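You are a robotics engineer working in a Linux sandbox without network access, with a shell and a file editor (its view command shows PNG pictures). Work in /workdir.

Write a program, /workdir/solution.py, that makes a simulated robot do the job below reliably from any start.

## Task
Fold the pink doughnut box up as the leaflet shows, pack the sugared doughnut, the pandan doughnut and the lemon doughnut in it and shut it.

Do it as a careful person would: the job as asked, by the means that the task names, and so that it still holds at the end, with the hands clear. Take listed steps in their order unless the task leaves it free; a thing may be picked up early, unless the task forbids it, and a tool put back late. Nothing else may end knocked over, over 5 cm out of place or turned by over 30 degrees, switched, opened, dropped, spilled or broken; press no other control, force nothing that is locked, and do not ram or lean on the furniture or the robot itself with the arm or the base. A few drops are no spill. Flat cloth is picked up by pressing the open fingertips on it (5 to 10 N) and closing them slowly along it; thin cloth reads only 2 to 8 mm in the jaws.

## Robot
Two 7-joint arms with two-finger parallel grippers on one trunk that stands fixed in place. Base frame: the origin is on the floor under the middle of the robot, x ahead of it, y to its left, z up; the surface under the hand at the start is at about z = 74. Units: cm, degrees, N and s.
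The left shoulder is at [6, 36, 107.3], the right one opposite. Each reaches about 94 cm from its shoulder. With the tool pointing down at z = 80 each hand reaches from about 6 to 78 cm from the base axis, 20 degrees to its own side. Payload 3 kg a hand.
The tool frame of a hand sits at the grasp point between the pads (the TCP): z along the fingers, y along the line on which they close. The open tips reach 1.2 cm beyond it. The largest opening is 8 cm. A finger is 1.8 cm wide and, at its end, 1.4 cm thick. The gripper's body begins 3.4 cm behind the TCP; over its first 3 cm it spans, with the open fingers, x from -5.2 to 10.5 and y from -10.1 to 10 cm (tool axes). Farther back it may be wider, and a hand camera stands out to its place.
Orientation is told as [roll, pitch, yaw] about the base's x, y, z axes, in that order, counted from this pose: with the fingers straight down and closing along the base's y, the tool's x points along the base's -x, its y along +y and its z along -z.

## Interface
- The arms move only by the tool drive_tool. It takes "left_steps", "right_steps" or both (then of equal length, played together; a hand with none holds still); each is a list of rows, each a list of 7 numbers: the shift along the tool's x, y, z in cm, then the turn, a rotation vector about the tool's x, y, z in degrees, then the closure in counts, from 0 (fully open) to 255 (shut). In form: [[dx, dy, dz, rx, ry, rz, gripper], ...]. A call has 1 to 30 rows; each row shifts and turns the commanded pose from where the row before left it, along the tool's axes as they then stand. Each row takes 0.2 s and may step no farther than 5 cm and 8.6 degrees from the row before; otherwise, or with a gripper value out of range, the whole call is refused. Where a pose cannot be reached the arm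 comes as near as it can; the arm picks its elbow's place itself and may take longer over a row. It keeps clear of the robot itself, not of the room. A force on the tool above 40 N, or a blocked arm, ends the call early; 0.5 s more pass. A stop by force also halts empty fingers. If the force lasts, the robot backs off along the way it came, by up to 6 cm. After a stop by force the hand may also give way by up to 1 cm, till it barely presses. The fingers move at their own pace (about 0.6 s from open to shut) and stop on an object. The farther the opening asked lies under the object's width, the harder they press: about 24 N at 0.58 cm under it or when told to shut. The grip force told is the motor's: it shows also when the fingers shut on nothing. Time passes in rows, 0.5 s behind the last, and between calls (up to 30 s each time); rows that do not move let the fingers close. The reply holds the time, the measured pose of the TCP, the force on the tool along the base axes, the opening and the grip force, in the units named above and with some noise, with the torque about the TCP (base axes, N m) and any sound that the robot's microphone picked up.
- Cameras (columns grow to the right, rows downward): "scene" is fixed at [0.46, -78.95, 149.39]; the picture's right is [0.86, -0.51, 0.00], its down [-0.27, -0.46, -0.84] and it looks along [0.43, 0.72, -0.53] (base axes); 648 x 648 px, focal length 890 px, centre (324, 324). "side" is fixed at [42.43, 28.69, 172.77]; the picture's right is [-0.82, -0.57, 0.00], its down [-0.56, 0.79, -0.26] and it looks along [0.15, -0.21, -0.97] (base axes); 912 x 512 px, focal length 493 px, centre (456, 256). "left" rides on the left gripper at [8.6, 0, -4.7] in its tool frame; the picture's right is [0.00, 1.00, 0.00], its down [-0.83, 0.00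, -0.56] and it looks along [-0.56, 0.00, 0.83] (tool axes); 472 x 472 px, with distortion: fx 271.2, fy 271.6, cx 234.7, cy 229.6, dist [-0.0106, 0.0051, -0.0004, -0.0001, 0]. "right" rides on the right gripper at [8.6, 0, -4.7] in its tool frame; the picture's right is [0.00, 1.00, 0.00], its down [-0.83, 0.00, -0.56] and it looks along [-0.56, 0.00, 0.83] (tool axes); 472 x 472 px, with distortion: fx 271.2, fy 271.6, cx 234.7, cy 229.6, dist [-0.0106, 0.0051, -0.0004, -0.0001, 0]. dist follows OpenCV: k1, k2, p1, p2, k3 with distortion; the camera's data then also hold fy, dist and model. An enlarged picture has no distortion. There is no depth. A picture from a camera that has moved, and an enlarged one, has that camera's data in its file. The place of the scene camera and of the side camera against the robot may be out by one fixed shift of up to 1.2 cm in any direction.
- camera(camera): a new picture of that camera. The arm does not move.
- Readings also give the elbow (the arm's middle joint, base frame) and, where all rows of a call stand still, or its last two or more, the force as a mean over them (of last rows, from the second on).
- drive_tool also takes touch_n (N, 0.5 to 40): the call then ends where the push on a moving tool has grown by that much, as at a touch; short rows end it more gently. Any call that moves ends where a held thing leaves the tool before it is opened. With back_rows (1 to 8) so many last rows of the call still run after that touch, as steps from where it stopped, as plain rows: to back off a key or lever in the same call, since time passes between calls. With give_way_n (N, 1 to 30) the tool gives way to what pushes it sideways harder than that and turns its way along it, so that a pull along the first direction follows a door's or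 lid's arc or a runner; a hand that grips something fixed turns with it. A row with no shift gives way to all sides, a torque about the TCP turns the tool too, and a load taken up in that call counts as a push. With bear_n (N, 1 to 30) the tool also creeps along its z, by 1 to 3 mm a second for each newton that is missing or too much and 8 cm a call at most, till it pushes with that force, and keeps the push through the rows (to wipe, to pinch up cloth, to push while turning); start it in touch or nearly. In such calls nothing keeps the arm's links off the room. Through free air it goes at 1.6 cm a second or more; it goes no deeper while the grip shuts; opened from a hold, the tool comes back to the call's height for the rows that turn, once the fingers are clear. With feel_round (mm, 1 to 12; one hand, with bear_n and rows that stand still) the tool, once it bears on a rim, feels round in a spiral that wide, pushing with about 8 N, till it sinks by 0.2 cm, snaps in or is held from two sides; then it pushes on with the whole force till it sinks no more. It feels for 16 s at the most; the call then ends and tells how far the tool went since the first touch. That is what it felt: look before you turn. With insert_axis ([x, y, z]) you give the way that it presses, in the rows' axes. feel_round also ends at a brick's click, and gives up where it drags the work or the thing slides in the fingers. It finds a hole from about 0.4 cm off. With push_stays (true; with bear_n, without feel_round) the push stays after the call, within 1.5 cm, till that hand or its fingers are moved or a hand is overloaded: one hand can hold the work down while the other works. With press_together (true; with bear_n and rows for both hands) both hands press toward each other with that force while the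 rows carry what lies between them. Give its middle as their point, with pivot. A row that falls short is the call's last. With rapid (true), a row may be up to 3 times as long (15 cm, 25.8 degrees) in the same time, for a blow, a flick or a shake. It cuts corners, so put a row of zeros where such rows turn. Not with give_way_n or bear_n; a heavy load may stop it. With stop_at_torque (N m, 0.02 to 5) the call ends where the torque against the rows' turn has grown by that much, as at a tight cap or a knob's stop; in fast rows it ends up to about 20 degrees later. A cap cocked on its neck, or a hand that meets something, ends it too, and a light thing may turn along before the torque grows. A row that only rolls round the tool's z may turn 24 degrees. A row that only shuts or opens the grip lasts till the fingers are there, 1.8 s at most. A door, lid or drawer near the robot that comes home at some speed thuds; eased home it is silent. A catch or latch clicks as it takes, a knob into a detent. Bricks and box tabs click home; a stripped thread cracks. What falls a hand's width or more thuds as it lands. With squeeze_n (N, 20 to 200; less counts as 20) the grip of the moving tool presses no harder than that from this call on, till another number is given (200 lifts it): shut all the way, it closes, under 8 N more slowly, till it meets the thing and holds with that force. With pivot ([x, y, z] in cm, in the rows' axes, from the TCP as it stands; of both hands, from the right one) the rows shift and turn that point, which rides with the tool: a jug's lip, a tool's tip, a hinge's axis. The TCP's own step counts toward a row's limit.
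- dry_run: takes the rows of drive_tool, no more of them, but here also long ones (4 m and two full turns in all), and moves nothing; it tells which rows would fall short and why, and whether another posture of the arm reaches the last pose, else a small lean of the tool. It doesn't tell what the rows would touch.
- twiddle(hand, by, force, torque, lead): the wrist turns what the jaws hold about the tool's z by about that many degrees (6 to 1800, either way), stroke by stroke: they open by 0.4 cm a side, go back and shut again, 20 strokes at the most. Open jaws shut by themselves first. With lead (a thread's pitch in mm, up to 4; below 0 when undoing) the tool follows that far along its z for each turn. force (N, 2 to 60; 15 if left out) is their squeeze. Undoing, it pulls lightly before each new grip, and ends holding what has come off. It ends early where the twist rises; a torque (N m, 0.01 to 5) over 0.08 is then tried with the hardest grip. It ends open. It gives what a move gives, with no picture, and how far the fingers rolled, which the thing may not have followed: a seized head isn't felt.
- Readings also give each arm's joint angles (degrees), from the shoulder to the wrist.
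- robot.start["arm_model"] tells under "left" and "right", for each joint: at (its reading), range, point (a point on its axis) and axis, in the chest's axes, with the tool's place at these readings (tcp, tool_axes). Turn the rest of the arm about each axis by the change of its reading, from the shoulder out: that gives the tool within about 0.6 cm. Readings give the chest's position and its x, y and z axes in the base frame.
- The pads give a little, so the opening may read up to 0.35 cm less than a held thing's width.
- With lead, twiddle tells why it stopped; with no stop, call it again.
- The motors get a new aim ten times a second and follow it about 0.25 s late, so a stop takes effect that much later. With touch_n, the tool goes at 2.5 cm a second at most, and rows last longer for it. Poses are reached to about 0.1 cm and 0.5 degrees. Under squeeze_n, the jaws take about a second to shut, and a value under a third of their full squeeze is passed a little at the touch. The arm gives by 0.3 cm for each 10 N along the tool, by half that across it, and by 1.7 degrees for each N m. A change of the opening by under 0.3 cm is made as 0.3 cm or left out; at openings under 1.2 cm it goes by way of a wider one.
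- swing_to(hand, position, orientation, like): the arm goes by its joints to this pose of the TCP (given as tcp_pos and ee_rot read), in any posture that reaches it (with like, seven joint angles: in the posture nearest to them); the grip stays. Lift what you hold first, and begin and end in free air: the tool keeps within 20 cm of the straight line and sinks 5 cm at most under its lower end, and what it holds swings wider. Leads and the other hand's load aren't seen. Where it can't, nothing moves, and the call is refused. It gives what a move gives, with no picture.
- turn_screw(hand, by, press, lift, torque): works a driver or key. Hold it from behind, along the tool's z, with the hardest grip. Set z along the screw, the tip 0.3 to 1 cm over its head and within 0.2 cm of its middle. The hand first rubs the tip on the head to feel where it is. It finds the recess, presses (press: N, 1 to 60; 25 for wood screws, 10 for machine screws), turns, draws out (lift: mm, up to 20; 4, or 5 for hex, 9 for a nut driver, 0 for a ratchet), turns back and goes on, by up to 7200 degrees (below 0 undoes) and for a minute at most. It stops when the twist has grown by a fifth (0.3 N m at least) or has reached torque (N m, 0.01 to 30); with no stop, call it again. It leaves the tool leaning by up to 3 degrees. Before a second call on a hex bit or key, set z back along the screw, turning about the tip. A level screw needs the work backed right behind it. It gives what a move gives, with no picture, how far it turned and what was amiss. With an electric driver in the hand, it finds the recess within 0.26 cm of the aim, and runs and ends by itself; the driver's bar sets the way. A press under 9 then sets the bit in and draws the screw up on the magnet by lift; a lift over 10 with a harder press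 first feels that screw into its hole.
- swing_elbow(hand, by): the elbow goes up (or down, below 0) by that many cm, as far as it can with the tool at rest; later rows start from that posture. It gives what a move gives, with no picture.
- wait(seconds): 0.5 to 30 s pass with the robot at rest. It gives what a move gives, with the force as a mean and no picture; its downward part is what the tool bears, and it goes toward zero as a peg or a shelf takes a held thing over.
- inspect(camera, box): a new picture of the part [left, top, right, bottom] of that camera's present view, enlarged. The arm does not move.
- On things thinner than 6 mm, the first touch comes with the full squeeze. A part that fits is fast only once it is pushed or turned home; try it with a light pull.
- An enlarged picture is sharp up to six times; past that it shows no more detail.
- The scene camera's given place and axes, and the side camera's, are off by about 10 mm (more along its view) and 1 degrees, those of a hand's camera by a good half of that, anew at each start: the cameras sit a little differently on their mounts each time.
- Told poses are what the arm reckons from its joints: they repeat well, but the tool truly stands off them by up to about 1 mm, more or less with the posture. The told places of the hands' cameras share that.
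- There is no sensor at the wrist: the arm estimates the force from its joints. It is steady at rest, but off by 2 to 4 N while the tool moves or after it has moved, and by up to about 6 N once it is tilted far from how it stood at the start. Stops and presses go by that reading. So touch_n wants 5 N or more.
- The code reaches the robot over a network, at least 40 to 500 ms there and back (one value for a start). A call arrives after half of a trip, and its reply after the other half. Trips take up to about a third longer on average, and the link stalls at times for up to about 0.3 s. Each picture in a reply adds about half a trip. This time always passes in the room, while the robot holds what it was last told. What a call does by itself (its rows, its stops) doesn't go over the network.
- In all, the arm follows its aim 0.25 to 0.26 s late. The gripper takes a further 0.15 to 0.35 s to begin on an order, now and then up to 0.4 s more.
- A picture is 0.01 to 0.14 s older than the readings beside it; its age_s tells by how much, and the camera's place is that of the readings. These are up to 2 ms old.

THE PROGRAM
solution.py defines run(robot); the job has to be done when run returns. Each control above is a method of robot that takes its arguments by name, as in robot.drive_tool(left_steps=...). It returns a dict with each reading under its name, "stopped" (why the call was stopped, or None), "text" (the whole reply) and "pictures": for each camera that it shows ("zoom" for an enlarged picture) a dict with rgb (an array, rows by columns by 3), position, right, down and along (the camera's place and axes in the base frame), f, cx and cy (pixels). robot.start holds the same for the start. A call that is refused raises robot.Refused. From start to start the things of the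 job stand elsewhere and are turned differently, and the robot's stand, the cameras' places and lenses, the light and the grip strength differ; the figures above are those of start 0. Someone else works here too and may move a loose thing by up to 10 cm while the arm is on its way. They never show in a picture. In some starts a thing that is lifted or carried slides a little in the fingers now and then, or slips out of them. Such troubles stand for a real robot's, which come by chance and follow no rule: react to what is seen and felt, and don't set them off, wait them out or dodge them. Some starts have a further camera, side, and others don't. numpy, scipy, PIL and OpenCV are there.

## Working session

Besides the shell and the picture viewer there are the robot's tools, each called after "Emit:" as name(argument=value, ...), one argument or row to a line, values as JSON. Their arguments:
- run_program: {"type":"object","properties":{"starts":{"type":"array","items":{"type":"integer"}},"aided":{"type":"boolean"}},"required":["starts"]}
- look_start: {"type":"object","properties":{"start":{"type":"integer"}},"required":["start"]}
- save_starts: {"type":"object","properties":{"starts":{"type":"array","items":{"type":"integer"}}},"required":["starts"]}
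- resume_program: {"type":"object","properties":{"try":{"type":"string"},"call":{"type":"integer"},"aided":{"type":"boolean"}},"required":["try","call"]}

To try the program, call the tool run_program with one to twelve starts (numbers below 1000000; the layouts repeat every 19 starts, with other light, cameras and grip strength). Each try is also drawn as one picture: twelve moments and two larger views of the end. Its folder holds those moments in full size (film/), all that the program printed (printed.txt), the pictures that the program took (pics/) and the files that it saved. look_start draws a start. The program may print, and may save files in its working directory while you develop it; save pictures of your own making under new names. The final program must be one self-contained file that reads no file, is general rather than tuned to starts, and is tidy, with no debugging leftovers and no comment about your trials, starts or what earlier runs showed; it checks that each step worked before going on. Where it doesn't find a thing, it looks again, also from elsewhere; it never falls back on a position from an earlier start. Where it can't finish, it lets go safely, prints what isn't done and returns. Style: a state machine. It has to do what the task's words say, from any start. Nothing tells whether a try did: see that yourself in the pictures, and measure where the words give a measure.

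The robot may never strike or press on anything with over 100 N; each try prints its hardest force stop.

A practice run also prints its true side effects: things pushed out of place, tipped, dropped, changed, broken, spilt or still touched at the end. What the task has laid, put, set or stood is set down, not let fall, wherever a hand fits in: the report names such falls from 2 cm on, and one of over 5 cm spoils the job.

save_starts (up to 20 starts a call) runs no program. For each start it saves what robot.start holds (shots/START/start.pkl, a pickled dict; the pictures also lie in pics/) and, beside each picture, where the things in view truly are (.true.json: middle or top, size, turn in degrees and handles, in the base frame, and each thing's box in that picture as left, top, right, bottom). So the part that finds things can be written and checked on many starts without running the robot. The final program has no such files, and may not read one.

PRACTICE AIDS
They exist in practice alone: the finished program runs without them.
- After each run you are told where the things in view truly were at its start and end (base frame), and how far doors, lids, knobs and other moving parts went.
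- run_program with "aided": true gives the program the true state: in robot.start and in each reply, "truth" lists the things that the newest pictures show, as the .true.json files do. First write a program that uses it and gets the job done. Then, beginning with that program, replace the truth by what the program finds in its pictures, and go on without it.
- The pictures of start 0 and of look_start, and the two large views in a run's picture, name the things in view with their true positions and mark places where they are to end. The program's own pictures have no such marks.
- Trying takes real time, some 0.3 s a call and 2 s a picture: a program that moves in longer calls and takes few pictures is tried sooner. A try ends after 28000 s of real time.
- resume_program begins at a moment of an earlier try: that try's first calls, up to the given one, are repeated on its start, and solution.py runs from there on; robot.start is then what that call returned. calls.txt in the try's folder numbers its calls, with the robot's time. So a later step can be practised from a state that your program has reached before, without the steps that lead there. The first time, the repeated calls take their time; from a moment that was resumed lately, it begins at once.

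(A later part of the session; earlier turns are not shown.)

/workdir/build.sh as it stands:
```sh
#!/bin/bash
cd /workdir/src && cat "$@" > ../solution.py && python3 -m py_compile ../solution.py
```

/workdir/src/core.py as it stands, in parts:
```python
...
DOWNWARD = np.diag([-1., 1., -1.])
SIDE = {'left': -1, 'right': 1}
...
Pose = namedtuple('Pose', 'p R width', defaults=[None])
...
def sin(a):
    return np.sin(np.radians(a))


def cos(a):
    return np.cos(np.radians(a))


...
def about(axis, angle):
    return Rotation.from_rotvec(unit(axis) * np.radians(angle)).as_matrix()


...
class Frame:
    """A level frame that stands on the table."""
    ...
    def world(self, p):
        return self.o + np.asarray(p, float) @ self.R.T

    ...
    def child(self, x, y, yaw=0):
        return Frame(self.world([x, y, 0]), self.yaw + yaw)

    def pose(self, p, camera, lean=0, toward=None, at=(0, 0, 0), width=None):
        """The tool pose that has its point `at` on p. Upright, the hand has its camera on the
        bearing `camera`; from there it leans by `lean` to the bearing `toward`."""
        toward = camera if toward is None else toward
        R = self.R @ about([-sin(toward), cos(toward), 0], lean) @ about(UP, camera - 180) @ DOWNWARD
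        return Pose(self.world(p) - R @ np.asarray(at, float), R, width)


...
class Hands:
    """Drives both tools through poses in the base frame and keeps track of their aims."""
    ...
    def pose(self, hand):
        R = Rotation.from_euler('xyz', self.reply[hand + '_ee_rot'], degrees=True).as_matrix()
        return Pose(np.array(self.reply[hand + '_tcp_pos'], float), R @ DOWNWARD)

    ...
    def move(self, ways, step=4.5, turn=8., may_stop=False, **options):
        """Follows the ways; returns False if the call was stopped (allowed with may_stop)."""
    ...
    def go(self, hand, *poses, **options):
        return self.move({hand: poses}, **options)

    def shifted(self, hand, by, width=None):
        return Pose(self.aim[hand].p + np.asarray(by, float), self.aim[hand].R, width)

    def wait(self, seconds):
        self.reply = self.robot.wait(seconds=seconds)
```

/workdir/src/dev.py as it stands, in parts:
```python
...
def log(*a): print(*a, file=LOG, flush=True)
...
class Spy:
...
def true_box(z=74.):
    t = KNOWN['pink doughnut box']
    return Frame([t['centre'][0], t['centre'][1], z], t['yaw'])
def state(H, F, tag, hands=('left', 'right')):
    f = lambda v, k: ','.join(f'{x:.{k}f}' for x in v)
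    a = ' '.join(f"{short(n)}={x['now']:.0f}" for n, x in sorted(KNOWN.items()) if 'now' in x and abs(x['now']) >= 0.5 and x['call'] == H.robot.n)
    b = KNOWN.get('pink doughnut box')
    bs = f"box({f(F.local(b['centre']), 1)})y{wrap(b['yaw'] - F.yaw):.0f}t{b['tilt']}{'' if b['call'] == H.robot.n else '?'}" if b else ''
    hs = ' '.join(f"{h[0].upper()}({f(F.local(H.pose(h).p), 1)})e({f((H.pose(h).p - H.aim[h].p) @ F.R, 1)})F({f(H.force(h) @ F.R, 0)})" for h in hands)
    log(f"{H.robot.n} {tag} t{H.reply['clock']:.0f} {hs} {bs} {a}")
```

Emit:
run_program(
  starts=[13],
  aided=true,
)

```text
start 13: the program ran to its end; ended at 228 s after 145 calls; force stops 5, the hardest at 40 N; side effects: none; picture: runs/022_start13/film.png
truly, at the start (base frame, cm): pink doughnut box middle [43.2, 23.1, 74.1], turned -99.0 degrees; sugared doughnut middle [35.0, -21.2, 76.3], turned -118.0 degrees; pink doughnut box inside top [43.6, 23.0, 74.3], turned -99.0 degrees; pandan doughnut middle [42.8, -25.2, 76.3], turned -118.0 degrees; lemon doughnut middle [50.6, -29.3, 76.3], turned -118.0 degrees; pink doughnut box left lid wing middle [62.6, 32.2, 74.1], turned to 0.0 degrees (shut 90.0, open 0.0); pink doughnut box lid middle [60.7, 20.2, 74.1], turned to -0.0 degrees (shut 90.0, open 0.0); pink doughnut box left back ear middle [54.0, 34.5, 74.1], turned to 0.0 degrees (shut 90.0, open 0.0); pink doughnut box back wall middle [52.0, 21.6, 74.1], turned to -0.0 degrees (shut 90.0, open 0.0); pink doughnut box tuck flap middle [68.9, 18.9, 74.1], turned to -0.0 degrees (shut 90.0, open 0.0); pink doughnut box left outer wall middle [45.5, 37.0, 74.1], turned to -0.0 degrees (shut 90.0, open 0.0); pink doughnut box left wall top middle [46.1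, 40.5, 74.1], turned to 0.0 degrees (shut 90.0, open 0.0); pink doughnut box right lid wing middle [58.7, 8.3, 74.1], turned to 0.0 degrees (shut 90.0, open 0.0); pink doughnut box left inner wall middle [46.7, 44.0, 74.1], turned to 0.0 degrees (shut 90.0, open 0.0); pink doughnut box right back ear middle [49.8, 8.8, 74.1], turned to 0.0 degrees (shut 90.0, open 0.0); leaflet middle [87.6, 21.4, 87.3], turned -89.0 degrees
truly, at the end (base frame, cm): pink doughnut box middle [51.7, 23.9, 74.2], turned -88.0 degrees; sugared doughnut middle [35.0, -21.2, 76.3], turned -118.0 degrees; pink doughnut box inside top [52.1, 24.0, 74.3], turned -88.0 degrees; pandan doughnut middle [42.8, -25.2, 76.3], turned -118.0 degrees; lemon doughnut middle [50.6, -29.3, 76.3], turned -118.0 degrees; pink doughnut box front wall middle [42.8, 23.6, 74.2], turned to 0.3 degrees (shut 90.0, open 0.0); pink doughnut box back wall middle [60.6, 24.3, 74.1], turned to 0.0 degrees (shut 90.0, open 0.0); pink doughnut box left outer wall middle [51.1, 38.0, 74.2], turned to 0.0 degrees (shut 90.0, open 0.0); pink doughnut box right front ear middle [43.5, 10.6, 74.2], turned to 0.0 degrees (shut 90.0, open 0.0); pink doughnut box left back ear middle [59.9, 37.3, 74.2], turned to 0.0 degrees (shut 90.0, open 0.0); pink doughnut box left front ear middle [42.4, 36.6, 74.2], turned to 0.0 degrees (shut 90.0, open 0.0); pink doughnut box left wall top middle [51.0, 41.6, 74.2], turned to -0.0 degrees (shut 90.0, open 0.0); pink doughnut box lid middle [69.3, 24.7, 74.2], turned to 0.0 degrees (shut 90.0, open 0.0); pink doughnut box right outer wall middle [52.3, 9.9, 74.2], turned to 0.0 degrees (shut 90.0, open 0.0); pink doughnut box right back ear middle [61.0, 11.3, 74.2], turned to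 0.0 degrees (shut 90.0, open 0.0); pink doughnut box left inner wall middle [50.9, 45.1, 74.2], turned to -0.0 degrees (shut 90.0, open 0.0)
truly, parts that move: pink doughnut box left lid wing turns from 90 (shut) to 0 (open) degrees: 0 at the start, 0 to 0 on the way, 0 at the end; pink doughnut box lid turns from 90 (shut) to 0 (open) degrees: -0 at the start, -0 to -0 on the way, 0 at the end; pink doughnut box left back ear turns from 90 (shut) to 0 (open) degrees: 0 at the start, 0 to 0 on the way, 0 at the end; pink doughnut box back wall turns from 90 (shut) to 0 (open) degrees: -0 at the start, -0 to -0 on the way, 0 at the end; pink doughnut box tuck flap turns from 90 (shut) to 0 (open) degrees: -0 at the start, -0 to -0 on the way, -0 at the end; pink doughnut box left outer wall turns from 90 (shut) to 0 (open) degrees: -0 at the start, -0 to 0.1 on the way, 0 at the end; pink doughnut box left wall top turns from 90 (shut) to 0 (open) degrees: 0 at the start, 0 to 0 on the way, -0 at the end; pink doughnut box right lid wing turns from 90 (shut) to 0 (open) degrees: 0 at the start, 0 to 0 on the way, 0 at the end
```

```bash
cd /workdir; cut -c1-330 $(ls -d runs/* | tail -1)/log.txt | grep -v -E "^(left|right|chest)_? ?(tcp|ee|joint|elbow|pos|axes|torque|grip)"
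```

```text
clock: 9.7
left_wrist_force: [-5.8, 0.3, 20.4]
left_mean force: [-5.39, 0.44, 19.29]
left_still pressing with: 22
right_wrist_force: [0.0, 0.9, -1.2]
right_mean force: [-0.07, 0.93, -1.16]
   ! 12 stopped in row 12 (left hand): the force on the tool passed its limit at 40 N (the readings are from after the stop); the commanded pose is now the measured one
   ! 18 stopped in row 12 (left hand): the force on the tool passed its limit at 40 N (the readings are from after the stop); the commanded pose is now the measured one
   ! 24 stopped in row 12 (left hand): the force on the tool passed its limit at 40 N (the readings are from after the stop); the commanded pose is now the measured one
25 8 22 0.6 h20>22 N6 s-0.2 | STOP | STOP | STOP
25 8 12 1.0 h11>10 N5 s-0.6 | h14>12 N7 s-0.5 | h10>11 N7 s-0.5 | h12>12 N8 s-0.5
   ! 60 stopped in row 14 (left hand): the force on the tool passed its limit at 40 N (the readings are from after the stop); the commanded pose is now the measured one
0 8 12 1.0 h13>12 N4 s-0.1 | STOP | h10>11 N8 s-0.5 | h10>12 N8 s-0.5
10 8 12 1.0 h11>11 N8 s-0.5 | h12>15 N9 s-0.5 | h13>12 N9 s-0.5 | h11>11 N8 s-0.6
25 0 12 1.0 h14>13 N8 s-0.6 | h11>10 N10 s-0.4 | h13>11 N8 s-0.7 | h13>10 N9 s-0.6
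   ! 125 right hand out of reach, approached as far as the arm can: row 2 (row 2: the arm would meet the other arm; short by 1.7 cm and 0.0 degrees)
   ! 131 stopped in row 11 (left hand): the force on the tool passed its limit at 40 N (the readings are from after the stop); the commanded pose is now the measured one
0 8 22 1.0 STOP | STOP | h22>21 N2 s0.0 | h20>23 N2 s0.0
```

```bash
cd /workdir; cat > src/steps.py <<'E'

# ---------------------------------------------------------------- folding
TIP = 1.25
HALF = 0.125
PARK = {'left': Pose(np.array([48., 45, 104]), DOWNWARD), 'right': Pose(np.array([48., -20, 104]), DOWNWARD)}


def ramp(a, *knots):
    return float(np.interp(a, knots[0::2], knots[1::2]))


def underside(r, a, y=0.):
    """The point at radius r on the outer face of a panel that stands at angle a, in its hinge's frame."""
    return [r * cos(a) + HALF * sin(a), y, HALF + r * sin(a) - HALF * cos(a)]


def pusher(hinge, reach, a, lean, overlap):
    """Shut fingers behind a panel of that reach: its edge lies on their flank, later their tip on its face."""
    if a < 90 - lean:
        return hinge.pose(underside(reach, a), 0, lean, at=(-0.88, 0, TIP - overlap), width=0)
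    return hinge.pose(underside(reach - overlap, a), 0, lean, at=(-0.88, 0, TIP), width=0)


def raise_front(H, box, note):
    front = box.child(3.0, -5.65, -90)
    hold = lambda x, y, z: box.pose([x, y, z], 135, 25, width=8)
    half, R, push, h = 1.38, 6.5, 0.8, 0.55
    yaw, roll = np.degrees(np.arcsin([0.2 / half, h / 2 / half]))

    def corner(k, x, z, yaw, roll, lean=0, up=0):
        return front.pose([x, k * half, z], yaw, np.hypot(roll, lean), np.degrees(np.arctan2(-roll, lean)), at=(-0.88, -k * half, TIP - up), width=0)

    H.move({'left': [hold(-2.5, 0, 20), hold(-2.5, 0, 2.6)], 'right': [front.pose([9, 0, 20], 0, width=0), corner(1, R + 1, 2.5, yaw, 0)]})
    H.move({'left': [hold(-2.5, 0, 1.25)], 'right': [corner(1, R + .6, .4, yaw, 0)]}, step=.3); note('hold')
    H.go('right', corner(1, R + .6, -.03, yaw, 0), corner(1, R - push, -.03, yaw, 0), step=0.15); note('push')
    H.go('right', corner(1, R - push, h + .2, yaw, roll), step=0.2); note('corner')
    H.go('right', corner(1, R - push, h + .2, 0, roll), corner(-1, R - push, .2, -yaw, roll), turn=3); note('walk')

    def arc(a):
        x, _, z = underside(R, a)
        k = ramp(a, 8, 1, 16, 0)
        return corner(-1, x - ramp(a, 5, push, 25, push, 45, .4), z + .2, -yaw * k, roll * k, ramp(a, 7, 0, 24, 27), ramp(a, 25, .55, 60, 1.3))
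    for A in ((7, 9, 11), (13, 15, 17, 19), (22, 25, 28, 31), (35, 40, 45, 50, 55, 60)):
        H.go('right', *map(arc, A)); note(f'arc{A[-1]}')
    H.go('right', *[pusher(front, R, a, 27, 1.0) for a in (50, 40, 30, 20)], step=1); note('rest')
    H.go('left', hold(-2.5, 0, 3), hold(-4, 9.5, 3), hold(-4, 9.5, 2.2)); H.go('left', hold(-4, 9.5, 1.2), step=0.3); note('rehold')
    return hold


def crease_front(H, box, note, top, seconds=0):
    front = box.child(3.0, -5.65, -90)
    way = lambda a: pusher(front, 6.5, a, ramp(a, 70, 27, 120, 15), 1.3)
    H.go('right', *map(way, np.arange(45, top + 1, 5)), step=1); note(f'to{top}')
    if seconds: H.wait(seconds)
    H.go('right', *map(way, np.arange(top - 5, 39, -10)), step=1.5); note('back')


def drag(H, hand, box, goals, note, grip=(0, 4.4)):
    bearing = 180 if hand == 'left' else 0
    g = lambda F, z, w: F.pose([grip[0], -5.7, z], bearing, width=w)
    H.go(hand, g(box, 24, 5), g(box, 9, 5)); H.go(hand, g(box, grip[1], 5), g(box, grip[1], 0), step=1.5); note('pinch')
    H.go(hand, *[g(F, grip[1], 0) for F in goals], step=1.5); note('dragged')
E
cat > src/exp.py <<'E'
def run(robot):
    H = Hands(Spy(robot)); box = true_box()
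    note = lambda tag: state(H, box, tag)
    H.move({h: [PARK[h]] for h in SIDE})
    hold = raise_front(H, box, note)
    box = true_box()
    for top, t in ((135, 0), (135, 0), (135, 0), (135, 30), (155, 0), (155, 0), (155, 30), (165, 0)):
        crease_front(H, box, note, top, t)
    H.move({'right': [H.shifted('right', [0, 0, 20]), PARK['right']], 'left': [hold(-4, 9.5, 22), PARK['left']]}); note('end')
E
./build.sh core.py dev.py steps.py exp.py
```

```text
(no output)
```

Emit:
run_program(
  starts=[5],
  aided=true,
)

```text
start 5: the program ran to its end; ended at 164 s after 32 calls; force stops 0; side effects: none; picture: runs/023_start5/film.png
truly, at the start (base frame, cm): pink doughnut box middle [43.1, 25.9, 74.1], turned -90.0 degrees; sugared doughnut middle [41.5, -21.7, 76.3], turned -46.0 degrees; pink doughnut box inside top [43.5, 25.9, 74.3], turned -90.0 degrees; pandan doughnut middle [47.8, -15.5, 76.3], turned -46.0 degrees; lemon doughnut middle [54.1, -9.4, 76.3], turned -46.0 degrees; pink doughnut box front wall middle [34.2, 25.8, 74.1], turned to 0.0 degrees (shut 90.0, open 0.0); pink doughnut box back wall middle [52.0, 25.9, 74.1], turned to -0.0 degrees (shut 90.0, open 0.0); pink doughnut box left outer wall middle [43.0, 40.0, 74.1], turned to -0.0 degrees (shut 90.0, open 0.0); serving board middle [47.8, -15.5, 74.6], turned -46.0 degrees; pink doughnut box left front ear middle [34.3, 38.8, 74.1], turned to -0.0 degrees (shut 90.0, open 0.0); pink doughnut box left back ear middle [51.8, 38.9, 74.1], turned to 0.0 degrees (shut 90.0, open 0.0); pink doughnut box left wall top middle [43.0, 43.5, 74.1], turned to 0.0 degrees (shut 90.0, open 0.0); pink doughnut box right outer wall middle [43.2, 11.8, 74.1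], turned to -0.0 degrees (shut 90.0, open 0.0); pink doughnut box left inner wall middle [43.0, 47.1, 74.1], turned to 0.0 degrees (shut 90.0, open 0.0); pink doughnut box right front ear middle [34.4, 12.8, 74.1], turned to -0.0 degrees (shut 90.0, open 0.0); pink doughnut box lid middle [60.7, 25.9, 74.1], turned to -0.0 degrees (shut 90.0, open 0.0)
truly, at the end (base frame, cm): pink doughnut box middle [44.0, 25.9, 74.2], turned -87.0 degrees; sugared doughnut middle [41.5, -21.7, 76.3], turned -46.0 degrees; pink doughnut box inside top [44.4, 26.0, 74.3], turned -87.0 degrees; pandan doughnut middle [47.8, -15.5, 76.3], turned -46.0 degrees; lemon doughnut middle [54.1, -9.4, 76.3], turned -46.0 degrees; serving board middle [47.8, -15.5, 74.6], turned -46.0 degrees; pink doughnut box left front ear middle [36.5, 38.3, 77.3], turned to -29.6 degrees (shut 90.0, open 0.0); pink doughnut box left wall top middle [43.2, 43.6, 74.2], turned to -0.0 degrees (shut 90.0, open 0.0); pink doughnut box left inner wall middle [43.1, 47.1, 74.2], turned to -0.1 degrees (shut 90.0, open 0.0); pink doughnut box left outer wall middle [43.4, 40.0, 74.2], turned to 0.2 degrees (shut 90.0, open 0.0); pink doughnut box left back ear middle [52.2, 39.3, 74.2], turned to 0.3 degrees (shut 90.0, open 0.0); pink doughnut box left lid wing middle [61.1, 38.8, 74.2], turned to 0.2 degrees (shut 90.0, open 0.0); pink doughnut box front wall middle [38.4, 25.7, 77.4], turned to 89.6 degrees (shut 90.0, open 0.0); pink doughnut box back wall middle [52.9, 26.3, 74.2], turned to 0.0 degrees (shut 90.0, open 0.0); pink doughnut box lid middle [61.7, 26.7, 74.2], turned to -0.0 degrees (shut 90.0, open 0.0); pink doughnut box right inner wall middle [45.0, 4.7, 74.2], turned to -0.1 degrees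 (shut 90.0, open 0.0)
truly, parts that move: pink doughnut box front wall turns from 90 (shut) to 0 (open) degrees: 0 at the start, 0 to 151.4 on the way, 89.6 at the end; pink doughnut box back wall turns from 90 (shut) to 0 (open) degrees: -0 at the start, -0 to 4.1 on the way, 0 at the end; pink doughnut box left outer wall turns from 90 (shut) to 0 (open) degrees: -0 at the start, -0 to 0.5 on the way, 0.2 at the end; pink doughnut box left front ear turns from 90 (shut) to 0 (open) degrees: -0 at the start, -41.4 to -0 on the way, -29.6 at the end; pink doughnut box left back ear turns from 90 (shut) to 0 (open) degrees: 0 at the start, 0 to 0.4 on the way, 0.3 at the end; pink doughnut box left wall top turns from 90 (shut) to 0 (open) degrees: 0 at the start, 0 to 0 on the way, -0 at the end; pink doughnut box right outer wall turns from 90 (shut) to 0 (open) degrees: -0 at the start, -0 to 0.3 on the way, 0.2 at the end; pink doughnut box left inner wall turns from 90 (shut) to 0 (open) degrees: 0 at the start, -0.1 to 0 on the way, -0.1 at the end
```

```bash
cd /workdir; cat > lg <<'E'
#!/bin/bash
cut -c1-${1:-200} $(ls -d /workdir/runs/* | tail -1)/log.txt
E
chmod +x lg; ./lg
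```

```text
3 hold t10 L(-2.4,-0.0,1.8)e(0.1,-0.0,0.5)F(-1,-5,16) R(3.2,-14.0,1.6)e(0.1,-0.1,-0.1)F(1,1,1) box(0.0,0.0,0.1)y0t0 
4 push t13 L(-2.5,0.2,1.8)e(0.0,0.2,0.5)F(-1,-1,14) R(3.3,-12.8,1.3)e(0.1,-0.4,0.0)F(2,-8,5) box(0.0,0.2,0.1)y1t0 
5 corner t14 L(-2.5,0.2,1.8)e(0.0,0.2,0.5)F(-1,0,14) R(3.1,-12.7,1.6)e(0.2,-0.3,-0.2)F(0,-4,-1) box(0.0,0.3,0.1)y1t0 front=4
6 walk t17 L(-2.5,0.2,1.8)e(0.0,0.2,0.5)F(-1,1,13) R(2.8,-12.7,1.6)e(0.2,-0.3,-0.1)F(5,-6,-1) box(0.0,0.3,0.1)y1t0 front=4
7 arc11 t18 L(-2.5,0.2,1.8)e(0.0,0.2,0.5)F(-1,1,12) R(3.0,-12.6,2.0)e(0.1,-0.2,-0.2)F(0,-4,-2) box(0.0,0.4,0.1)y1t0 front=10
8 arc19 t20 L(-2.5,0.3,1.8)e(0.0,0.3,0.5)F(-1,3,12) R(3.2,-12.4,2.4)e(0.2,-0.3,-0.3)F(3,-5,-6) box(0.0,0.5,0.1)y2t0 front=16
9 arc31 t22 L(-2.5,0.4,1.8)e(0.0,0.4,0.5)F(-2,4,12) R(3.2,-12.0,3.5)e(0.2,-0.3,-0.2)F(-0,-7,-5) box(0.0,0.6,0.1)y2t0 front=27
10 arc60 t24 L(-2.5,0.4,1.8)e(0.0,0.4,0.5)F(-2,4,12) R(3.1,-9.7,5.5)e(0.1,-0.3,0.0)F(-2,-5,-0) box(0.0,0.6,0.1)y2t0 front=56
11 rest t26 L(-2.5,0.3,1.8)e(0.0,0.3,0.5)F(-1,4,12) R(3.1,-12.7,2.1)e(0.1,-0.0,0.0)F(1,2,-1) box(0.0,0.6,0.1)y2t0 front=26
13 rehold t30 L(-4.0,9.6,1.8)e(0.0,0.1,0.6)F(0,-7,15) R(3.1,-12.8,2.1)e(0.1,-0.1,0.0)F(1,1,-1) box(-0.1,0.5,0.2)y2t0 front=26
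14 to135 t35 L(-3.6,9.4,1.8)e(0.0,0.3,0.5)F(0,1,12) R(3.0,-3.4,4.9)e(0.0,-0.2,0.1)F(-1,-4,1) box(0.1,0.3,0.6)y0t4 back=4 front=134 LfrontE=-1 Louter=0 RfrontE=-0
15 back t38 L(-3.6,9.4,1.8)e(0.0,0.3,0.5)F(0,0,13) R(3.1,-11.6,3.8)e(0.1,-0.1,0.0)F(0,-0,-2) box(0.1,0.2,0.2)y0t0 front=68 LfrontE=-1 RfrontE=-0
16 to135 t43 L(-3.6,9.4,1.8)e(0.0,0.3,0.5)F(0,1,13) R(3.1,-3.4,4.8)e(0.1,-0.2,-0.0)F(-0,-3,1) box(0.1,0.2,0.3)y0t1 back=1 front=132 LfrontE=-1 RfrontE=-0
17 back t46 L(-3.6,9.4,1.8)e(0.0,0.3,0.5)F(1,1,13) R(3.1,-11.5,3.7)e(0.1,-0.0,-0.0)F(-1,1,0) box(0.1,0.2,0.2)y0t0 front=72 LfrontE=-1 RfrontE=-0
18 to135 t50 L(-3.6,9.4,1.8)e(0.0,0.3,0.5)F(0,0,13) R(3.1,-3.3,5.0)e(0.1,-0.1,0.1)F(-0,-3,2) box(0.1,0.2,0.1)y0t0 front=132 LfrontE=-1 RfrontE=-0
19 back t53 L(-3.6,9.4,1.8)e(0.0,0.3,0.5)F(1,1,13) R(3.1,-11.6,3.7)e(0.1,-0.1,-0.1)F(-0,1,0) box(0.1,0.2,0.2)y0t0 front=73 LfrontE=-1 RfrontE=-0
20 to135 t58 L(-3.6,9.4,1.8)e(0.0,0.3,0.5)F(0,0,13) R(3.1,-3.4,4.9)e(0.1,-0.2,-0.0)F(0,-6,2) box(0.1,0.2,0.2)y0t1 back=1 front=132 LfrontE=-1 RfrontE=-0
22 back t92 L(-3.6,9.4,1.8)e(0.0,0.3,0.5)F(0,0,13) R(3.1,-11.6,3.7)e(0.1,-0.1,-0.1)F(0,-2,1) box(0.1,0.2,0.2)y0t0 front=77 LfrontE=-1 RfrontE=-0
23 to155 t97 L(-3.7,9.5,1.8)e(-0.1,0.4,0.6)F(-3,4,13) R(2.9,-2.6,4.2)e(-0.1,-0.4,0.8)F(4,-10,15) box(0.0,0.5,0.1)y1t0 front=142 LfrontE=-8 RbackE=0 RfrontE=-8
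24 back t100 L(-3.7,9.5,1.8)e(-0.1,0.3,0.6)F(-2,2,12) R(3.1,-11.6,3.7)e(0.1,-0.1,-0.0)F(2,-0,-1) box(0.1,0.5,0.2)y1t0 front=81 LfrontE=-5 RbackE=0 RfrontE=-5
25 to155 t106 L(-3.7,9.5,1.8)e(-0.1,0.3,0.6)F(-2,2,12) R(3.0,-2.5,4.0)e(0.0,-0.3,0.6)F(6,-10,11) box(0.1,0.5,0.1)y1t0 front=145 LfrontE=-20 RbackE=0 RfrontE=-20
26 back t109 L(-3.7,9.4,1.8)e(-0.1,0.3,0.6)F(-1,1,13) R(3.1,-11.6,3.7)e(0.1,-0.2,-0.1)F(-1,-0,-1) box(0.1,0.5,0.2)y1t0 front=83 LfrontE=-8 RbackE=0 RfrontE=-8
27 to155 t115 L(-3.7,9.4,1.8)e(-0.1,0.3,0.6)F(-2,2,12) R(3.1,-2.5,4.0)e(0.1,-0.3,0.6)F(3,-7,12) box(0.1,0.5,0.1)y1t0 front=145 LfrontE=-22 RbackE=0 RfrontE=-22
29 back t149 L(-3.7,9.4,1.8)e(-0.1,0.3,0.6)F(-1,1,13) R(3.1,-11.6,3.7)e(0.1,-0.1,-0.0)F(-1,1,-1) box(0.1,0.5,0.2)y1t0 front=88 LfrontE=-13 RbackE=0 RfrontE=-13
30 to165 t155 L(-3.7,9.4,1.8)e(-0.1,0.3,0.5)F(-2,2,12) R(3.0,-2.2,3.5)e(0.0,-0.4,0.9)F(9,-10,20) box(0.1,0.5,0.1)y1t0 front=151 LfrontE=-41 RbackE=0 RfrontE=-41
31 back t158 L(-3.7,9.4,1.8)e(-0.1,0.3,0.5)F(-2,1,13) R(3.1,-11.6,3.7)e(0.1,-0.2,-0.0)F(-3,-0,-0) box(0.1,0.5,0.2)y1t0 front=90 LfrontE=-30 RbackE=0 RfrontE=-30
32 end t164 L(-18.8,5.1,30.0)e(0.0,0.0,0.0)F(-1,-1,-0) R(46.3,2.6,29.9)e(0.2,-0.2,-0.1)F(-1,1,1) box(0.1,0.4,0.2)y1t0 front=90 LfrontE=-30
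```

```bash
cd /workdir; python3 - <<'E'
import pickle,numpy as np
np.set_printoptions(precision=2,suppress=True)
s=pickle.load(open('shots/5/start.pkl','rb'))
print([k for k in s])
m=s['arm_model']
for h in ('left','right'):
    a=m[h]
    print(h,type(a), list(a) if isinstance(a,dict) else '')
    for k,v in a.items():
        if k=='joints':
            for j in v: print(j)
        else: print(k,v)
E
cat ortho.py | head -40
```

```text
['stopped', 'text', 'clock', 'left_tcp_pos', 'left_ee_rot', 'left_wrist_force', 'left_torque', 'left_grip_width', 'left_grip_force', 'left_joint angles', 'left_elbow', 'right_tcp_pos', 'right_ee_rot', 'right_wrist_force', 'right_torque', 'right_grip_width', 'right_grip_force', 'right_joint angles', 'right_elbow', 'chest position', 'chest axes', 'pictures', 'arm_model']
left <class 'dict'> ['at', 'range', 'point', 'axis', 'slides', 'tcp', 'tool_axes']
at [5.15, -31.89, 5.43, 148.94, 3.04, 62.84, 8.17]
range [[-164.0, 164.0], [-99.0, 99.0], [-164.0, 164.0], [6.0, 174.0], [-164.0, 164.0], [-33.0, 179.0], [-209.0, 119.0]]
point [[6.0, 36.0, 0.0], [6.0, 36.0, 0.0], [-10.63, 37.5, 26.83], [-3.75, 36.09, 31.17], [33.72, 30.16, 20.99], [33.72, 30.16, 20.99], [42.43, 28.91, 10.3]]
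axis [[0.0, 0.0, -1.0], [0.0898, 0.996, 0.0], [0.5262, -0.0474, -0.8491], [0.1694, 0.9843, 0.05], [-0.8807, 0.1284, 0.4559], [0.1458, 0.9893, 0.0029], [-0.0011, -0.0028, 1.0]]
slides [False, False, False, False, False, False, False]
tcp [42.44, 28.94, 0.3]
tool_axes [[-1.0, 0.0037, -0.0011], [0.0036, 1.0, 0.0028], [0.0011, 0.0028, -1.0]]
right <class 'dict'> ['at', 'range', 'point', 'axis', 'slides', 'tcp', 'tool_axes']
at [10.93, 7.02, 4.72, 110.38, -0.65, 62.55, 15.96]
range [[-164.0, 164.0], [-99.0, 99.0], [-164.0, 164.0], [6.0, 174.0], [-164.0, 164.0], [-33.0, 179.0], [-209.0, 119.0]]
point [[6.0, -36.0, 0.0], [6.0, -36.0, 0.0], [9.79, -35.27, 31.36], [17.67, -33.06, 30.36], [54.14, -22.76, 20.03], [54.14, -22.76, 20.03], [62.62, -20.34, 9.35]]
axis [[0.0, 0.0, 1.0], [-0.1895, 0.9819, 0.0], [0.1199, 0.0232, 0.9925], [-0.269, 0.9631, 0.01], [0.8541, 0.2434, -0.4597], [-0.2741, 0.9617, 0.0], [0.0014, 0.0003, -1.0]]
slides [False, False, False, False, False, False, False]
tcp [62.63, -20.34, -0.65]
tool_axes [[-1.0, 0.001, -0.0014], [0.001, 1.0, 0.0003], [0.0014, 0.0003, -1.0]]
import pickle,numpy as np,cv2,sys
def ortho(p,x0=15,x1=105,y0=-50,y1=80,s=2.4,z=74):
    xs=np.arange(x1,x0,-1/s); ys=np.arange(y1,y0,-1/s)
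    X,Y=np.meshgrid(xs,ys,indexing='ij'); P=np.stack([X,Y,np.full_like(X,z)],-1)-np.array(p['position'])
    d=P@np.array(p['along']); u=p['cx']+p['f']*(P@np.array(p['right']))/d; v=p['cy']+p['f']*(P@np.array(p['down']))/d
    u[d<1]=-1
    im=cv2.remap(np.asarray(p['rgb']),u.astype('f4'),v.astype('f4'),cv2.INTER_LINEAR)
    h,w=np.asarray(p['rgb']).shape[:2]
    return im,(u>0)&(u<w-1)&(v>0)&(v<h-1)
if __name__=='__main__':
    tiles=[]
    for s in range(19):
        st=pickle.load(open(f'shots/{s}/start.pkl','rb')); out=None
        for c in ('scene','side','right','left'):
            if c in st['pictures']:
                im,m=ortho(st['pictures'][c])
                if out is None: out=im.copy()
                else:
                    hsv=cv2.cvtColor(im,cv2.COLOR_RGB2HSV)
                    ok=m&((hsv[...,1]>40)&(hsv[...,2]>70)|(out.sum(-1)==0))
                    out[ok]=im[ok]
        out=np.ascontiguousarray(out)
        cv2.putText(out,f"{s} {'S' if 'side' in st['pictures'] else ''}",(4,16),0,.55,(255,255,0),2)
        for x in (30,50,70,90): cv2.line(out,(0,int((105-x)*2.4)),(8,int((105-x)*2.4)),(255,0,0),1)
        cv2.line(out,(int(80*2.4),200),(int(80*2.4),216),(255,0,0),1)
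        tiles.append(out)
    tiles.append(tiles[0]*0)
    cv2.imwrite('pics/ortho.png',np.vstack([np.hstack(tiles[i:i+4]) for i in range(0,20,4)])[...,::-1])
```

```bash
cd /workdir; python3 - <<'E'
s=open('src/steps.py').read()
s=s[:s.index('def drag(')]
s+='''def turned(pose, axis, angle, centre):
    Q = about(axis, angle)
    return Pose(centre + Q @ (pose.p - centre), Q @ pose.R, pose.width)


def grip_pose(hand, box, x=0., z=4.4, width=0):
    return box.pose([x, -5.7, z], 180 if hand == 'left' else 0, width=width)


def pinch_front(H, hand, box, note, x=0.):
    H.go(hand, grip_pose(hand, box, x, 24, 4), grip_pose(hand, box, x, 9, 4))
    H.go(hand, grip_pose(hand, box, x, 4.4, 4), grip_pose(hand, box, x), step=1.5); note('pinch')


def drag(H, hand, goals, note, x=0.):
    H.go(hand, *[grip_pose(hand, F, x) for F in goals], step=1.5, turn=5); note('dragged')


def let_go(H, hand):
    H.go(hand, H.shifted(hand, [0, 0, 0], 3)); H.go(hand, H.shifted(hand, [0, 0, 6]), H.shifted(hand, [0, 0, 20]), PARK[hand])


def raise_back(H, box, note):
    back = box.child(0, 5.65, 90)
    pinch_front(H, 'right', box, note)
    R = 23.35
    way = lambda a, out=0: Pose(*pusher(back, R + out, a, ramp(a, 30, 45, 70, 25), 2.5))
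    high = way(16, 5)
    H.go('left', Pose(high.p + [0, 0, 18], high.R, 0), high)
    flat = grip_pose('right', box)
    H.go('right', turned(flat, box.R[:, 0], 23, box.world([0, -5.65, 0])), turn=3); note('tilted')
    H.go('left', way(16), step=1); note('under')
    H.go('right', flat, turn=2); note('down')
    hold = lambda z, w=8: box.pose([0, 0.8, z], -90, 8, width=w)
    H.go('right', H.shifted('right', [0, 0, 0], 3)); H.go('right', H.shifted('right', [0, 0, 6]), hold(10.5), hold(2.4)); H.go('right', hold(1.2), step=.3); note('hold')
    for A in ((20, 25, 30, 35, 40), (45, 50, 55, 60), (65, 70, 75)):
        H.go('left', *map(way, A), step=1.5); note(f'to{A[-1]}')
    H.wait(10)
    H.go('left', *map(way, range(70, 24, -5)), step=2); note('rest')
    H.go('left', way(25, 5), Pose(way(25, 5).p + [0, 0, 18], way(25).R), PARK['left'])
    H.go('right', hold(12), hold(24), PARK['right']); note('end')
'''
open('src/steps.py','w').write(s)
E
cat > src/exp.py <<'E'
def run(robot):
    H = Hands(Spy(robot)); box = true_box()
    note = lambda tag: state(H, box, tag)
    A = Frame([44, 18, 74], -5)
    pinch_front(H, 'left', box, note)
    mid = lambda yaw: Frame([42, 28, 74], yaw)
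    path = [mid(y) for y in np.linspace(box.yaw, A.yaw, 12)] + [A]; box = A
    drag(H, 'left', path, note); let_go(H, 'left')
    box = true_box()
    raise_back(H, box, note)
E
./build.sh core.py dev.py steps.py exp.py
```

```text
(no output)
```

Emit:
resume_program(
  try="runs/023_start5",
  call=32,
  aided=true,
)

```text
start 5: the program ran to its end; ended at 244 s after 22 calls; force stops 0; side effects: none; picture: runs/024_start5/film.png
truly, at the start (base frame, cm): pink doughnut box middle [43.1, 25.9, 74.1], turned -90.0 degrees; sugared doughnut middle [41.5, -21.7, 76.3], turned -46.0 degrees; pink doughnut box inside top [43.5, 25.9, 74.3], turned -90.0 degrees; pandan doughnut middle [47.8, -15.5, 76.3], turned -46.0 degrees; lemon doughnut middle [54.1, -9.4, 76.3], turned -46.0 degrees; pink doughnut box front wall middle [34.2, 25.8, 74.1], turned to 0.0 degrees (shut 90.0, open 0.0); pink doughnut box back wall middle [52.0, 25.9, 74.1], turned to -0.0 degrees (shut 90.0, open 0.0); pink doughnut box left outer wall middle [43.0, 40.0, 74.1], turned to -0.0 degrees (shut 90.0, open 0.0); serving board middle [47.8, -15.5, 74.6], turned -46.0 degrees; pink doughnut box left front ear middle [34.3, 38.8, 74.1], turned to -0.0 degrees (shut 90.0, open 0.0); pink doughnut box left back ear middle [51.8, 38.9, 74.1], turned to 0.0 degrees (shut 90.0, open 0.0); pink doughnut box left wall top middle [43.0, 43.5, 74.1], turned to 0.0 degrees (shut 90.0, open 0.0); pink doughnut box right outer wall middle [43.2, 11.8, 74.1], turned to -0.0 degrees (shut 90.0, open 0.0); pink doughnut box left inner wall middle [43.0, 47.1, 74.1], turned to 0.0 degrees (shut 90.0, open 0.0); pink doughnut box right front ear middle [34.4, 12.8, 74.1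], turned to -0.0 degrees (shut 90.0, open 0.0); pink doughnut box lid middle [60.7, 25.9, 74.1], turned to -0.0 degrees (shut 90.0, open 0.0)
truly, at the end (base frame, cm): pink doughnut box middle [44.3, 18.0, 74.2], turned -5.0 degrees; sugared doughnut middle [41.5, -21.7, 76.3], turned -46.0 degrees; pink doughnut box inside top [44.3, 18.4, 74.3], turned -5.0 degrees; pandan doughnut middle [47.8, -15.5, 76.3], turned -46.0 degrees; lemon doughnut middle [54.1, -9.4, 76.3], turned -46.0 degrees; serving board middle [47.8, -15.5, 74.6], turned -46.0 degrees; pink doughnut box tuck flap middle [46.6, 43.9, 74.2], turned to -0.0 degrees (shut 90.0, open 0.0); pink doughnut box lid middle [45.9, 35.5, 74.2], turned to -0.0 degrees (shut 90.0, open 0.0); pink doughnut box right lid wing middle [57.9, 34.5, 74.2], turned to 0.2 degrees (shut 90.0, open 0.0); pink doughnut box left lid wing middle [33.8, 36.6, 74.2], turned to 0.2 degrees (shut 90.0, open 0.0); pink doughnut box back wall middle [45.1, 26.8, 74.2], turned to 0.0 degrees (shut 90.0, open 0.0); pink doughnut box right back ear middle [58.0, 25.5, 74.2], turned to 0.4 degrees (shut 90.0, open 0.0); pink doughnut box left back ear middle [32.1, 27.9, 74.2], turned to 0.3 degrees (shut 90.0, open 0.0); pink doughnut box right front ear middle [56.5, 10.2, 77.3], turned to -22.0 degrees (shut 90.0, open 0.0); pink doughnut box front wall middle [43.8, 12.3, 77.4], turned to 89.6 degrees (shut 90.0, open 0.0); pink doughnut box right outer wall middle [58.3, 16.7, 74.2], turned to 0.2 degrees (shut 90.0, open 0.0)
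truly, parts that move: pink doughnut box front wall turns from 90 (shut) to 0 (open) degrees: 0 at the start, 0 to 151.4 on the way, 89.6 at the end; pink doughnut box back wall turns from 90 (shut) to 0 (open) degrees: -0 at the start, -0 to 4.1 on the way, 0 at the end; pink doughnut box left outer wall turns from 90 (shut) to 0 (open) degrees: -0 at the start, -0 to 0.5 on the way, 0.1 at the end; pink doughnut box left front ear turns from 90 (shut) to 0 (open) degrees: -0 at the start, -41.4 to -0 on the way, -22 at the end; pink doughnut box left back ear turns from 90 (shut) to 0 (open) degrees: 0 at the start, 0 to 0.4 on the way, 0.3 at the end; pink doughnut box left wall top turns from 90 (shut) to 0 (open) degrees: 0 at the start, 0 to 0 on the way, -0 at the end; pink doughnut box right outer wall turns from 90 (shut) to 0 (open) degrees: -0 at the start, -0 to 0.3 on the way, 0.2 at the end; pink doughnut box left inner wall turns from 90 (shut) to 0 (open) degrees: 0 at the start, -0.1 to 0 on the way, -0.1 at the end
```

```bash
cd /workdir; ./lg
```

```text
2 pinch t171 L(-0.1,-5.7,4.3)e(-0.1,0.0,-0.1)F(-2,-2,1) R(46.1,1.5,29.9)e(-0.1,0.1,0.0)F(-1,1,1) box(-0.1,0.0,0.2)y0t0 front=90 LfrontE=-30 RbackE=0 RfrontE=-30
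4 dragged t179 L(0.1,-5.6,4.3)e(0.1,0.1,-0.1)F(-2,3,0) R(7.2,-37.6,30.0)e(0.0,0.1,0.0)F(1,1,2) box(0.2,0.2,0.2)y1t0 front=90 LfrontE=-30 RbackE=0 RfrontE=-30
8 pinch t193 L(1.3,27.2,30.0)e(-0.1,0.0,-0.0)F(-1,2,1) R(0.0,-5.7,4.3)e(0.0,-0.0,-0.1)F(-1,0,-0) box(0.1,-0.1,0.2)y0t0 front=90 LfrontE=-30 RbackE=0 RfrontE=-30
10 tilted t200 L(-0.1,32.7,6.3)e(-0.1,0.1,0.0)F(-2,2,-1) R(0.1,-7.4,4.2)e(0.1,-0.0,0.1)F(-3,-2,8) box(0.1,-0.3,0.3)y0t0 front=68 LfrontE=-23 RfrontE=-21
11 under t202 L(-0.0,27.9,5.0)e(-0.0,0.1,0.0)F(-2,2,-0) R(0.1,-7.4,4.1)e(0.1,-0.0,0.1)F(-3,-2,8) box(0.1,-0.3,0.3)y0t0 front=67 LfrontE=-22 RfrontE=-20
12 down t205 L(-0.0,28.0,5.0)e(-0.0,0.1,0.0)F(-1,1,-1) R(0.1,-5.8,4.3)e(0.1,-0.1,-0.1)F(2,0,0) box(0.1,-0.2,0.2)y0t0 front=90 LfrontE=-22 RfrontE=-22
15 hold t213 L(-0.1,28.0,5.0)e(-0.1,0.1,0.1)F(-1,1,-1) R(0.1,0.8,1.7)e(0.1,0.0,0.5)F(-2,-4,12) box(0.1,-0.1,0.1)y0t0 front=90 LfrontE=-22 RfrontE=-22
16 to40 t216 L(-0.1,23.5,13.5)e(-0.1,0.0,-0.0)F(-1,2,-2) R(0.1,0.8,1.7)e(0.1,0.0,0.5)F(-2,-4,12) box(0.1,-0.1,0.1)y0t0 front=90 LfrontE=-22 RfrontE=-22
17 to60 t218 L(-0.1,17.7,18.7)e(-0.1,0.1,-0.0)F(-1,1,-1) R(0.1,0.8,1.7)e(0.1,0.0,0.5)F(-2,-5,13) box(0.1,-0.1,0.1)y0t0 front=90 LfrontE=-22 RfrontE=-22
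18 to75 t220 L(-0.0,12.6,20.9)e(-0.0,0.1,-0.1)F(0,1,-1) R(0.1,0.8,1.7)e(0.1,0.0,0.5)F(-2,-4,12) box(0.1,-0.1,0.1)y0t0 front=90 LfrontE=-22 RfrontE=-22
20 rest t234 L(-0.1,26.7,8.4)e(-0.1,0.1,0.1)F(-2,1,-1) R(0.1,0.9,1.7)e(0.1,0.1,0.5)F(-2,-4,13) box(0.1,-0.1,0.1)y0t0 front=90 LfrontE=-22 RfrontE=-22
22 end t244 L(1.4,27.2,30.0)e(-0.1,0.0,-0.0)F(-1,1,1) R(7.1,-37.5,30.0)e(0.0,0.2,0.0)F(-2,0,-1) box(0.1,-0.1,0.2)y0t0 front=90 RfrontE=-22
```

```bash
cd /workdir; python3 - <<'E'
s=open('src/steps.py').read()
s=s.replace('''    H.go('right', turned(flat, box.R[:, 0], 23, box.world([0, -5.65, 0])), turn=3); note('tilted')
''','''    tilt = lambda a: turned(grip_pose('right', box, z=4.4 + ramp(a, 20, 0, 55, 6)), box.R[:, 0], a, box.world([0, -5.65, ramp(a, 20, 0, 55, 6)]))
    for A in ((10, 20, 30), (35, 40), (45, 50)):
        H.go('right', *map(tilt, A), turn=3); note('tilted')
''').replace("H.go('right', flat, turn=2); note('down')","H.go('right', *map(tilt, (40, 30, 20, 10, 0)), turn=3); note('down')").replace("    flat = grip_pose('right', box)\n","")
open('src/steps.py','w').write(s)
E
cat > src/exp.py <<'E'
def run(robot):
    H = Hands(Spy(robot)); box = true_box()
    note = lambda tag: state(H, box, tag)
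    raise_back(H, box, note)
E
./build.sh core.py dev.py steps.py exp.py; tail -3 runs/024_start5/calls.txt
```

```text
52 234.3 s drive_tool
53 239.0 s drive_tool
54 244.1 s drive_tool
```

Emit:
resume_program(
  try="runs/024_start5",
  call=38,
  aided=true,
)

```text
start 5: the program ran to its end; ended at 249 s after 18 calls; force stops 0; side effects: none; picture: runs/025_start5/film.png
truly, at the start (base frame, cm): pink doughnut box middle [43.1, 25.9, 74.1], turned -90.0 degrees; sugared doughnut middle [41.5, -21.7, 76.3], turned -46.0 degrees; pink doughnut box inside top [43.5, 25.9, 74.3], turned -90.0 degrees; pandan doughnut middle [47.8, -15.5, 76.3], turned -46.0 degrees; lemon doughnut middle [54.1, -9.4, 76.3], turned -46.0 degrees; pink doughnut box front wall middle [34.2, 25.8, 74.1], turned to 0.0 degrees (shut 90.0, open 0.0); pink doughnut box back wall middle [52.0, 25.9, 74.1], turned to -0.0 degrees (shut 90.0, open 0.0); pink doughnut box left outer wall middle [43.0, 40.0, 74.1], turned to -0.0 degrees (shut 90.0, open 0.0); serving board middle [47.8, -15.5, 74.6], turned -46.0 degrees; pink doughnut box left front ear middle [34.3, 38.8, 74.1], turned to -0.0 degrees (shut 90.0, open 0.0); pink doughnut box left back ear middle [51.8, 38.9, 74.1], turned to 0.0 degrees (shut 90.0, open 0.0); pink doughnut box left wall top middle [43.0, 43.5, 74.1], turned to 0.0 degrees (shut 90.0, open 0.0); pink doughnut box right outer wall middle [43.2, 11.8, 74.1], turned to -0.0 degrees (shut 90.0, open 0.0); pink doughnut box left inner wall middle [43.0, 47.1, 74.1], turned to 0.0 degrees (shut 90.0, open 0.0); pink doughnut box right front ear middle [34.4, 12.8, 74.1], turned to -0.0 degrees (shut 90.0, open 0.0); pink doughnut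 box lid middle [60.7, 25.9, 74.1], turned to -0.0 degrees (shut 90.0, open 0.0)
truly, at the end (base frame, cm): pink doughnut box middle [44.4, 18.5, 77.2], turned -5.0 degrees; sugared doughnut middle [41.5, -21.7, 76.3], turned -46.0 degrees; pink doughnut box inside top [44.5, 18.9, 77.1], turned -5.0 degrees; pandan doughnut middle [47.8, -15.5, 76.3], turned -46.0 degrees; lemon doughnut middle [54.1, -9.4, 76.3], turned -46.0 degrees; serving board middle [47.8, -15.5, 74.6], turned -46.0 degrees; pink doughnut box tuck flap middle [46.7, 43.5, 74.2], turned to 1.2 degrees (shut 90.0, open 0.0); pink doughnut box lid middle [46.0, 35.2, 74.2], turned to 0.2 degrees (shut 90.0, open 0.0); pink doughnut box right lid wing middle [58.0, 34.1, 74.2], turned to 0.2 degrees (shut 90.0, open 0.0); pink doughnut box left lid wing middle [33.9, 36.3, 74.2], turned to 0.2 degrees (shut 90.0, open 0.0); pink doughnut box back wall middle [45.2, 26.5, 74.2], turned to 31.8 degrees (shut 90.0, open 0.0); pink doughnut box front wall middle [44.1, 15.2, 83.0], turned to 86.3 degrees (shut 90.0, open 0.0); pink doughnut box right back ear middle [58.1, 25.1, 74.2], turned to 0.4 degrees (shut 90.0, open 0.0); pink doughnut box left back ear middle [32.2, 27.5, 74.2], turned to 0.3 degrees (shut 90.0, open 0.0); pink doughnut box right front ear middle [56.8, 13.2, 83.4], turned to -22.0 degrees (shut 90.0, open 0.0); pink doughnut box left front ear middle [31.3, 15.5, 83.4], turned to -23.0 degrees (shut 90.0, open 0.0)
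truly, parts that move: pink doughnut box front wall turns from 90 (shut) to 0 (open) degrees: 0 at the start, 0 to 98 on the way, 86.3 at the end; pink doughnut box back wall turns from 90 (shut) to 0 (open) degrees: -0 at the start, -0.2 to 65.9 on the way, 31.8 at the end; pink doughnut box left outer wall turns from 90 (shut) to 0 (open) degrees: -0 at the start, -0 to 0.8 on the way, 0.6 at the end; pink doughnut box left front ear turns from 90 (shut) to 0 (open) degrees: -0 at the start, -29.6 to -0 on the way, -23 at the end; pink doughnut box left back ear turns from 90 (shut) to 0 (open) degrees: 0 at the start, 0 to 0.3 on the way, 0.3 at the end; pink doughnut box left wall top turns from 90 (shut) to 0 (open) degrees: 0 at the start, 0 to 0 on the way, -0 at the end; pink doughnut box right outer wall turns from 90 (shut) to 0 (open) degrees: -0 at the start, -0 to 0.7 on the way, 0.5 at the end; pink doughnut box left inner wall turns from 90 (shut) to 0 (open) degrees: 0 at the start, -0.1 to 0 on the way, -0.1 at the end
```

```bash
cd /workdir; ./lg
```

```text
2 pinch t193 L(1.4,27.1,30.0)e(0.0,-0.0,-0.0)F(-2,2,1) R(0.1,-5.7,4.3)e(0.1,0.0,-0.1)F(-1,0,0) box(0.1,-0.1,0.2)y0t0 front=90 LfrontE=-30 RbackE=0 RfrontE=-30
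4 tilted t201 L(0.1,32.6,6.3)e(0.1,-0.1,-0.0)F(-2,2,-1) R(0.1,-7.9,5.4)e(0.1,-0.0,-0.1)F(-0,-1,-1) box(0.1,-0.2,1.5)y0t3 front=58 LfrontE=-26 RfrontE=-26
5 tilted t202 L(0.1,32.6,6.3)e(0.1,-0.1,-0.0)F(-2,1,-1) R(0.1,-8.5,6.7)e(0.1,0.0,-0.1)F(-0,-1,-2) box(0.0,-0.2,3.1)y0t4 front=47 LfrontE=-26 RfrontE=-26
6 tilted t204 L(0.1,32.6,6.3)e(0.1,-0.1,-0.0)F(-2,1,-1) R(0.1,-9.0,7.9)e(0.1,0.1,-0.0)F(1,-1,-1) box(0.0,-0.2,5.6)y0t4 front=45 LfrontE=-26 RfrontE=-26
7 under t206 L(0.2,27.8,4.9)e(0.2,-0.1,-0.1)F(-2,1,-1) R(0.2,-9.0,7.8)e(0.2,0.0,-0.1)F(2,-1,-1) box(0.1,-0.2,5.6)y0t4 front=44 LfrontE=-26 RfrontE=-26
8 down t211 L(0.1,27.8,5.0)e(0.1,-0.0,0.0)F(-2,2,-2) R(0.2,-5.8,4.4)e(0.2,-0.1,-0.0)F(1,-4,1) box(0.1,-0.2,0.9)y0t8 back=2 front=98 LfrontE=-23 Louter=1 lid=2 RfrontE=-22 Router=1
11 hold t218 L(0.1,27.9,5.0)e(0.1,-0.0,0.0)F(-3,2,-2) R(0.1,0.8,1.7)e(0.1,0.0,0.5)F(-5,-3,13) box(0.2,-0.6,0.1)y0t0 back=9 front=86 LfrontE=-23 Louter=1 lid=7 RfrontE=-22 Router=0 tuck=2
12 to40 t221 L(0.0,23.4,13.5)e(0.0,-0.1,-0.1)F(-2,4,-2) R(0.1,0.8,1.7)e(0.1,0.0,0.5)F(-5,-3,14) box(0.2,-0.6,0.1)y0t0 back=28 front=86 LfrontE=-23 Louter=1 lid=13 RfrontE=-22 Router=0 tuck=5
13 to60 t224 L(-0.0,17.6,18.7)e(-0.0,-0.0,-0.0)F(-1,2,-2) R(0.2,0.8,1.7)e(0.2,0.0,0.5)F(-5,-3,14) box(0.2,-0.6,0.1)y0t0 back=49 front=86 LfrontE=-23 Louter=1 lid=12 RfrontE=-22 Router=0 tuck=4
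14 to75 t226 L(-0.0,12.5,21.0)e(-0.0,-0.0,-0.0)F(-2,2,-1) R(0.2,0.8,1.7)e(0.2,0.0,0.5)F(-4,-2,13) box(0.2,-0.6,0.1)y0t0 back=65 front=86 LfrontE=-23 Louter=1 lid=12 RfrontE=-22 Router=0 tuck=4
16 rest t240 L(0.1,26.5,8.4)e(0.1,-0.1,0.0)F(-1,1,-1) R(0.2,0.8,1.7)e(0.2,0.0,0.5)F(-4,-3,13) box(0.2,-0.6,0.1)y0t0 back=32 front=86 LfrontE=-23 Louter=1 lid=1 RfrontE=-22 Router=0 tuck=1
18 end t249 L(1.4,27.1,29.9)e(-0.0,-0.1,-0.1)F(-2,1,-1) R(7.1,-37.7,30.0)e(-0.0,-0.1,-0.0)F(2,2,-1) box(0.2,0.4,3.2)y0t32 back=32 front=86 LfrontE=-23 RfrontE=-22 tuck=1
```

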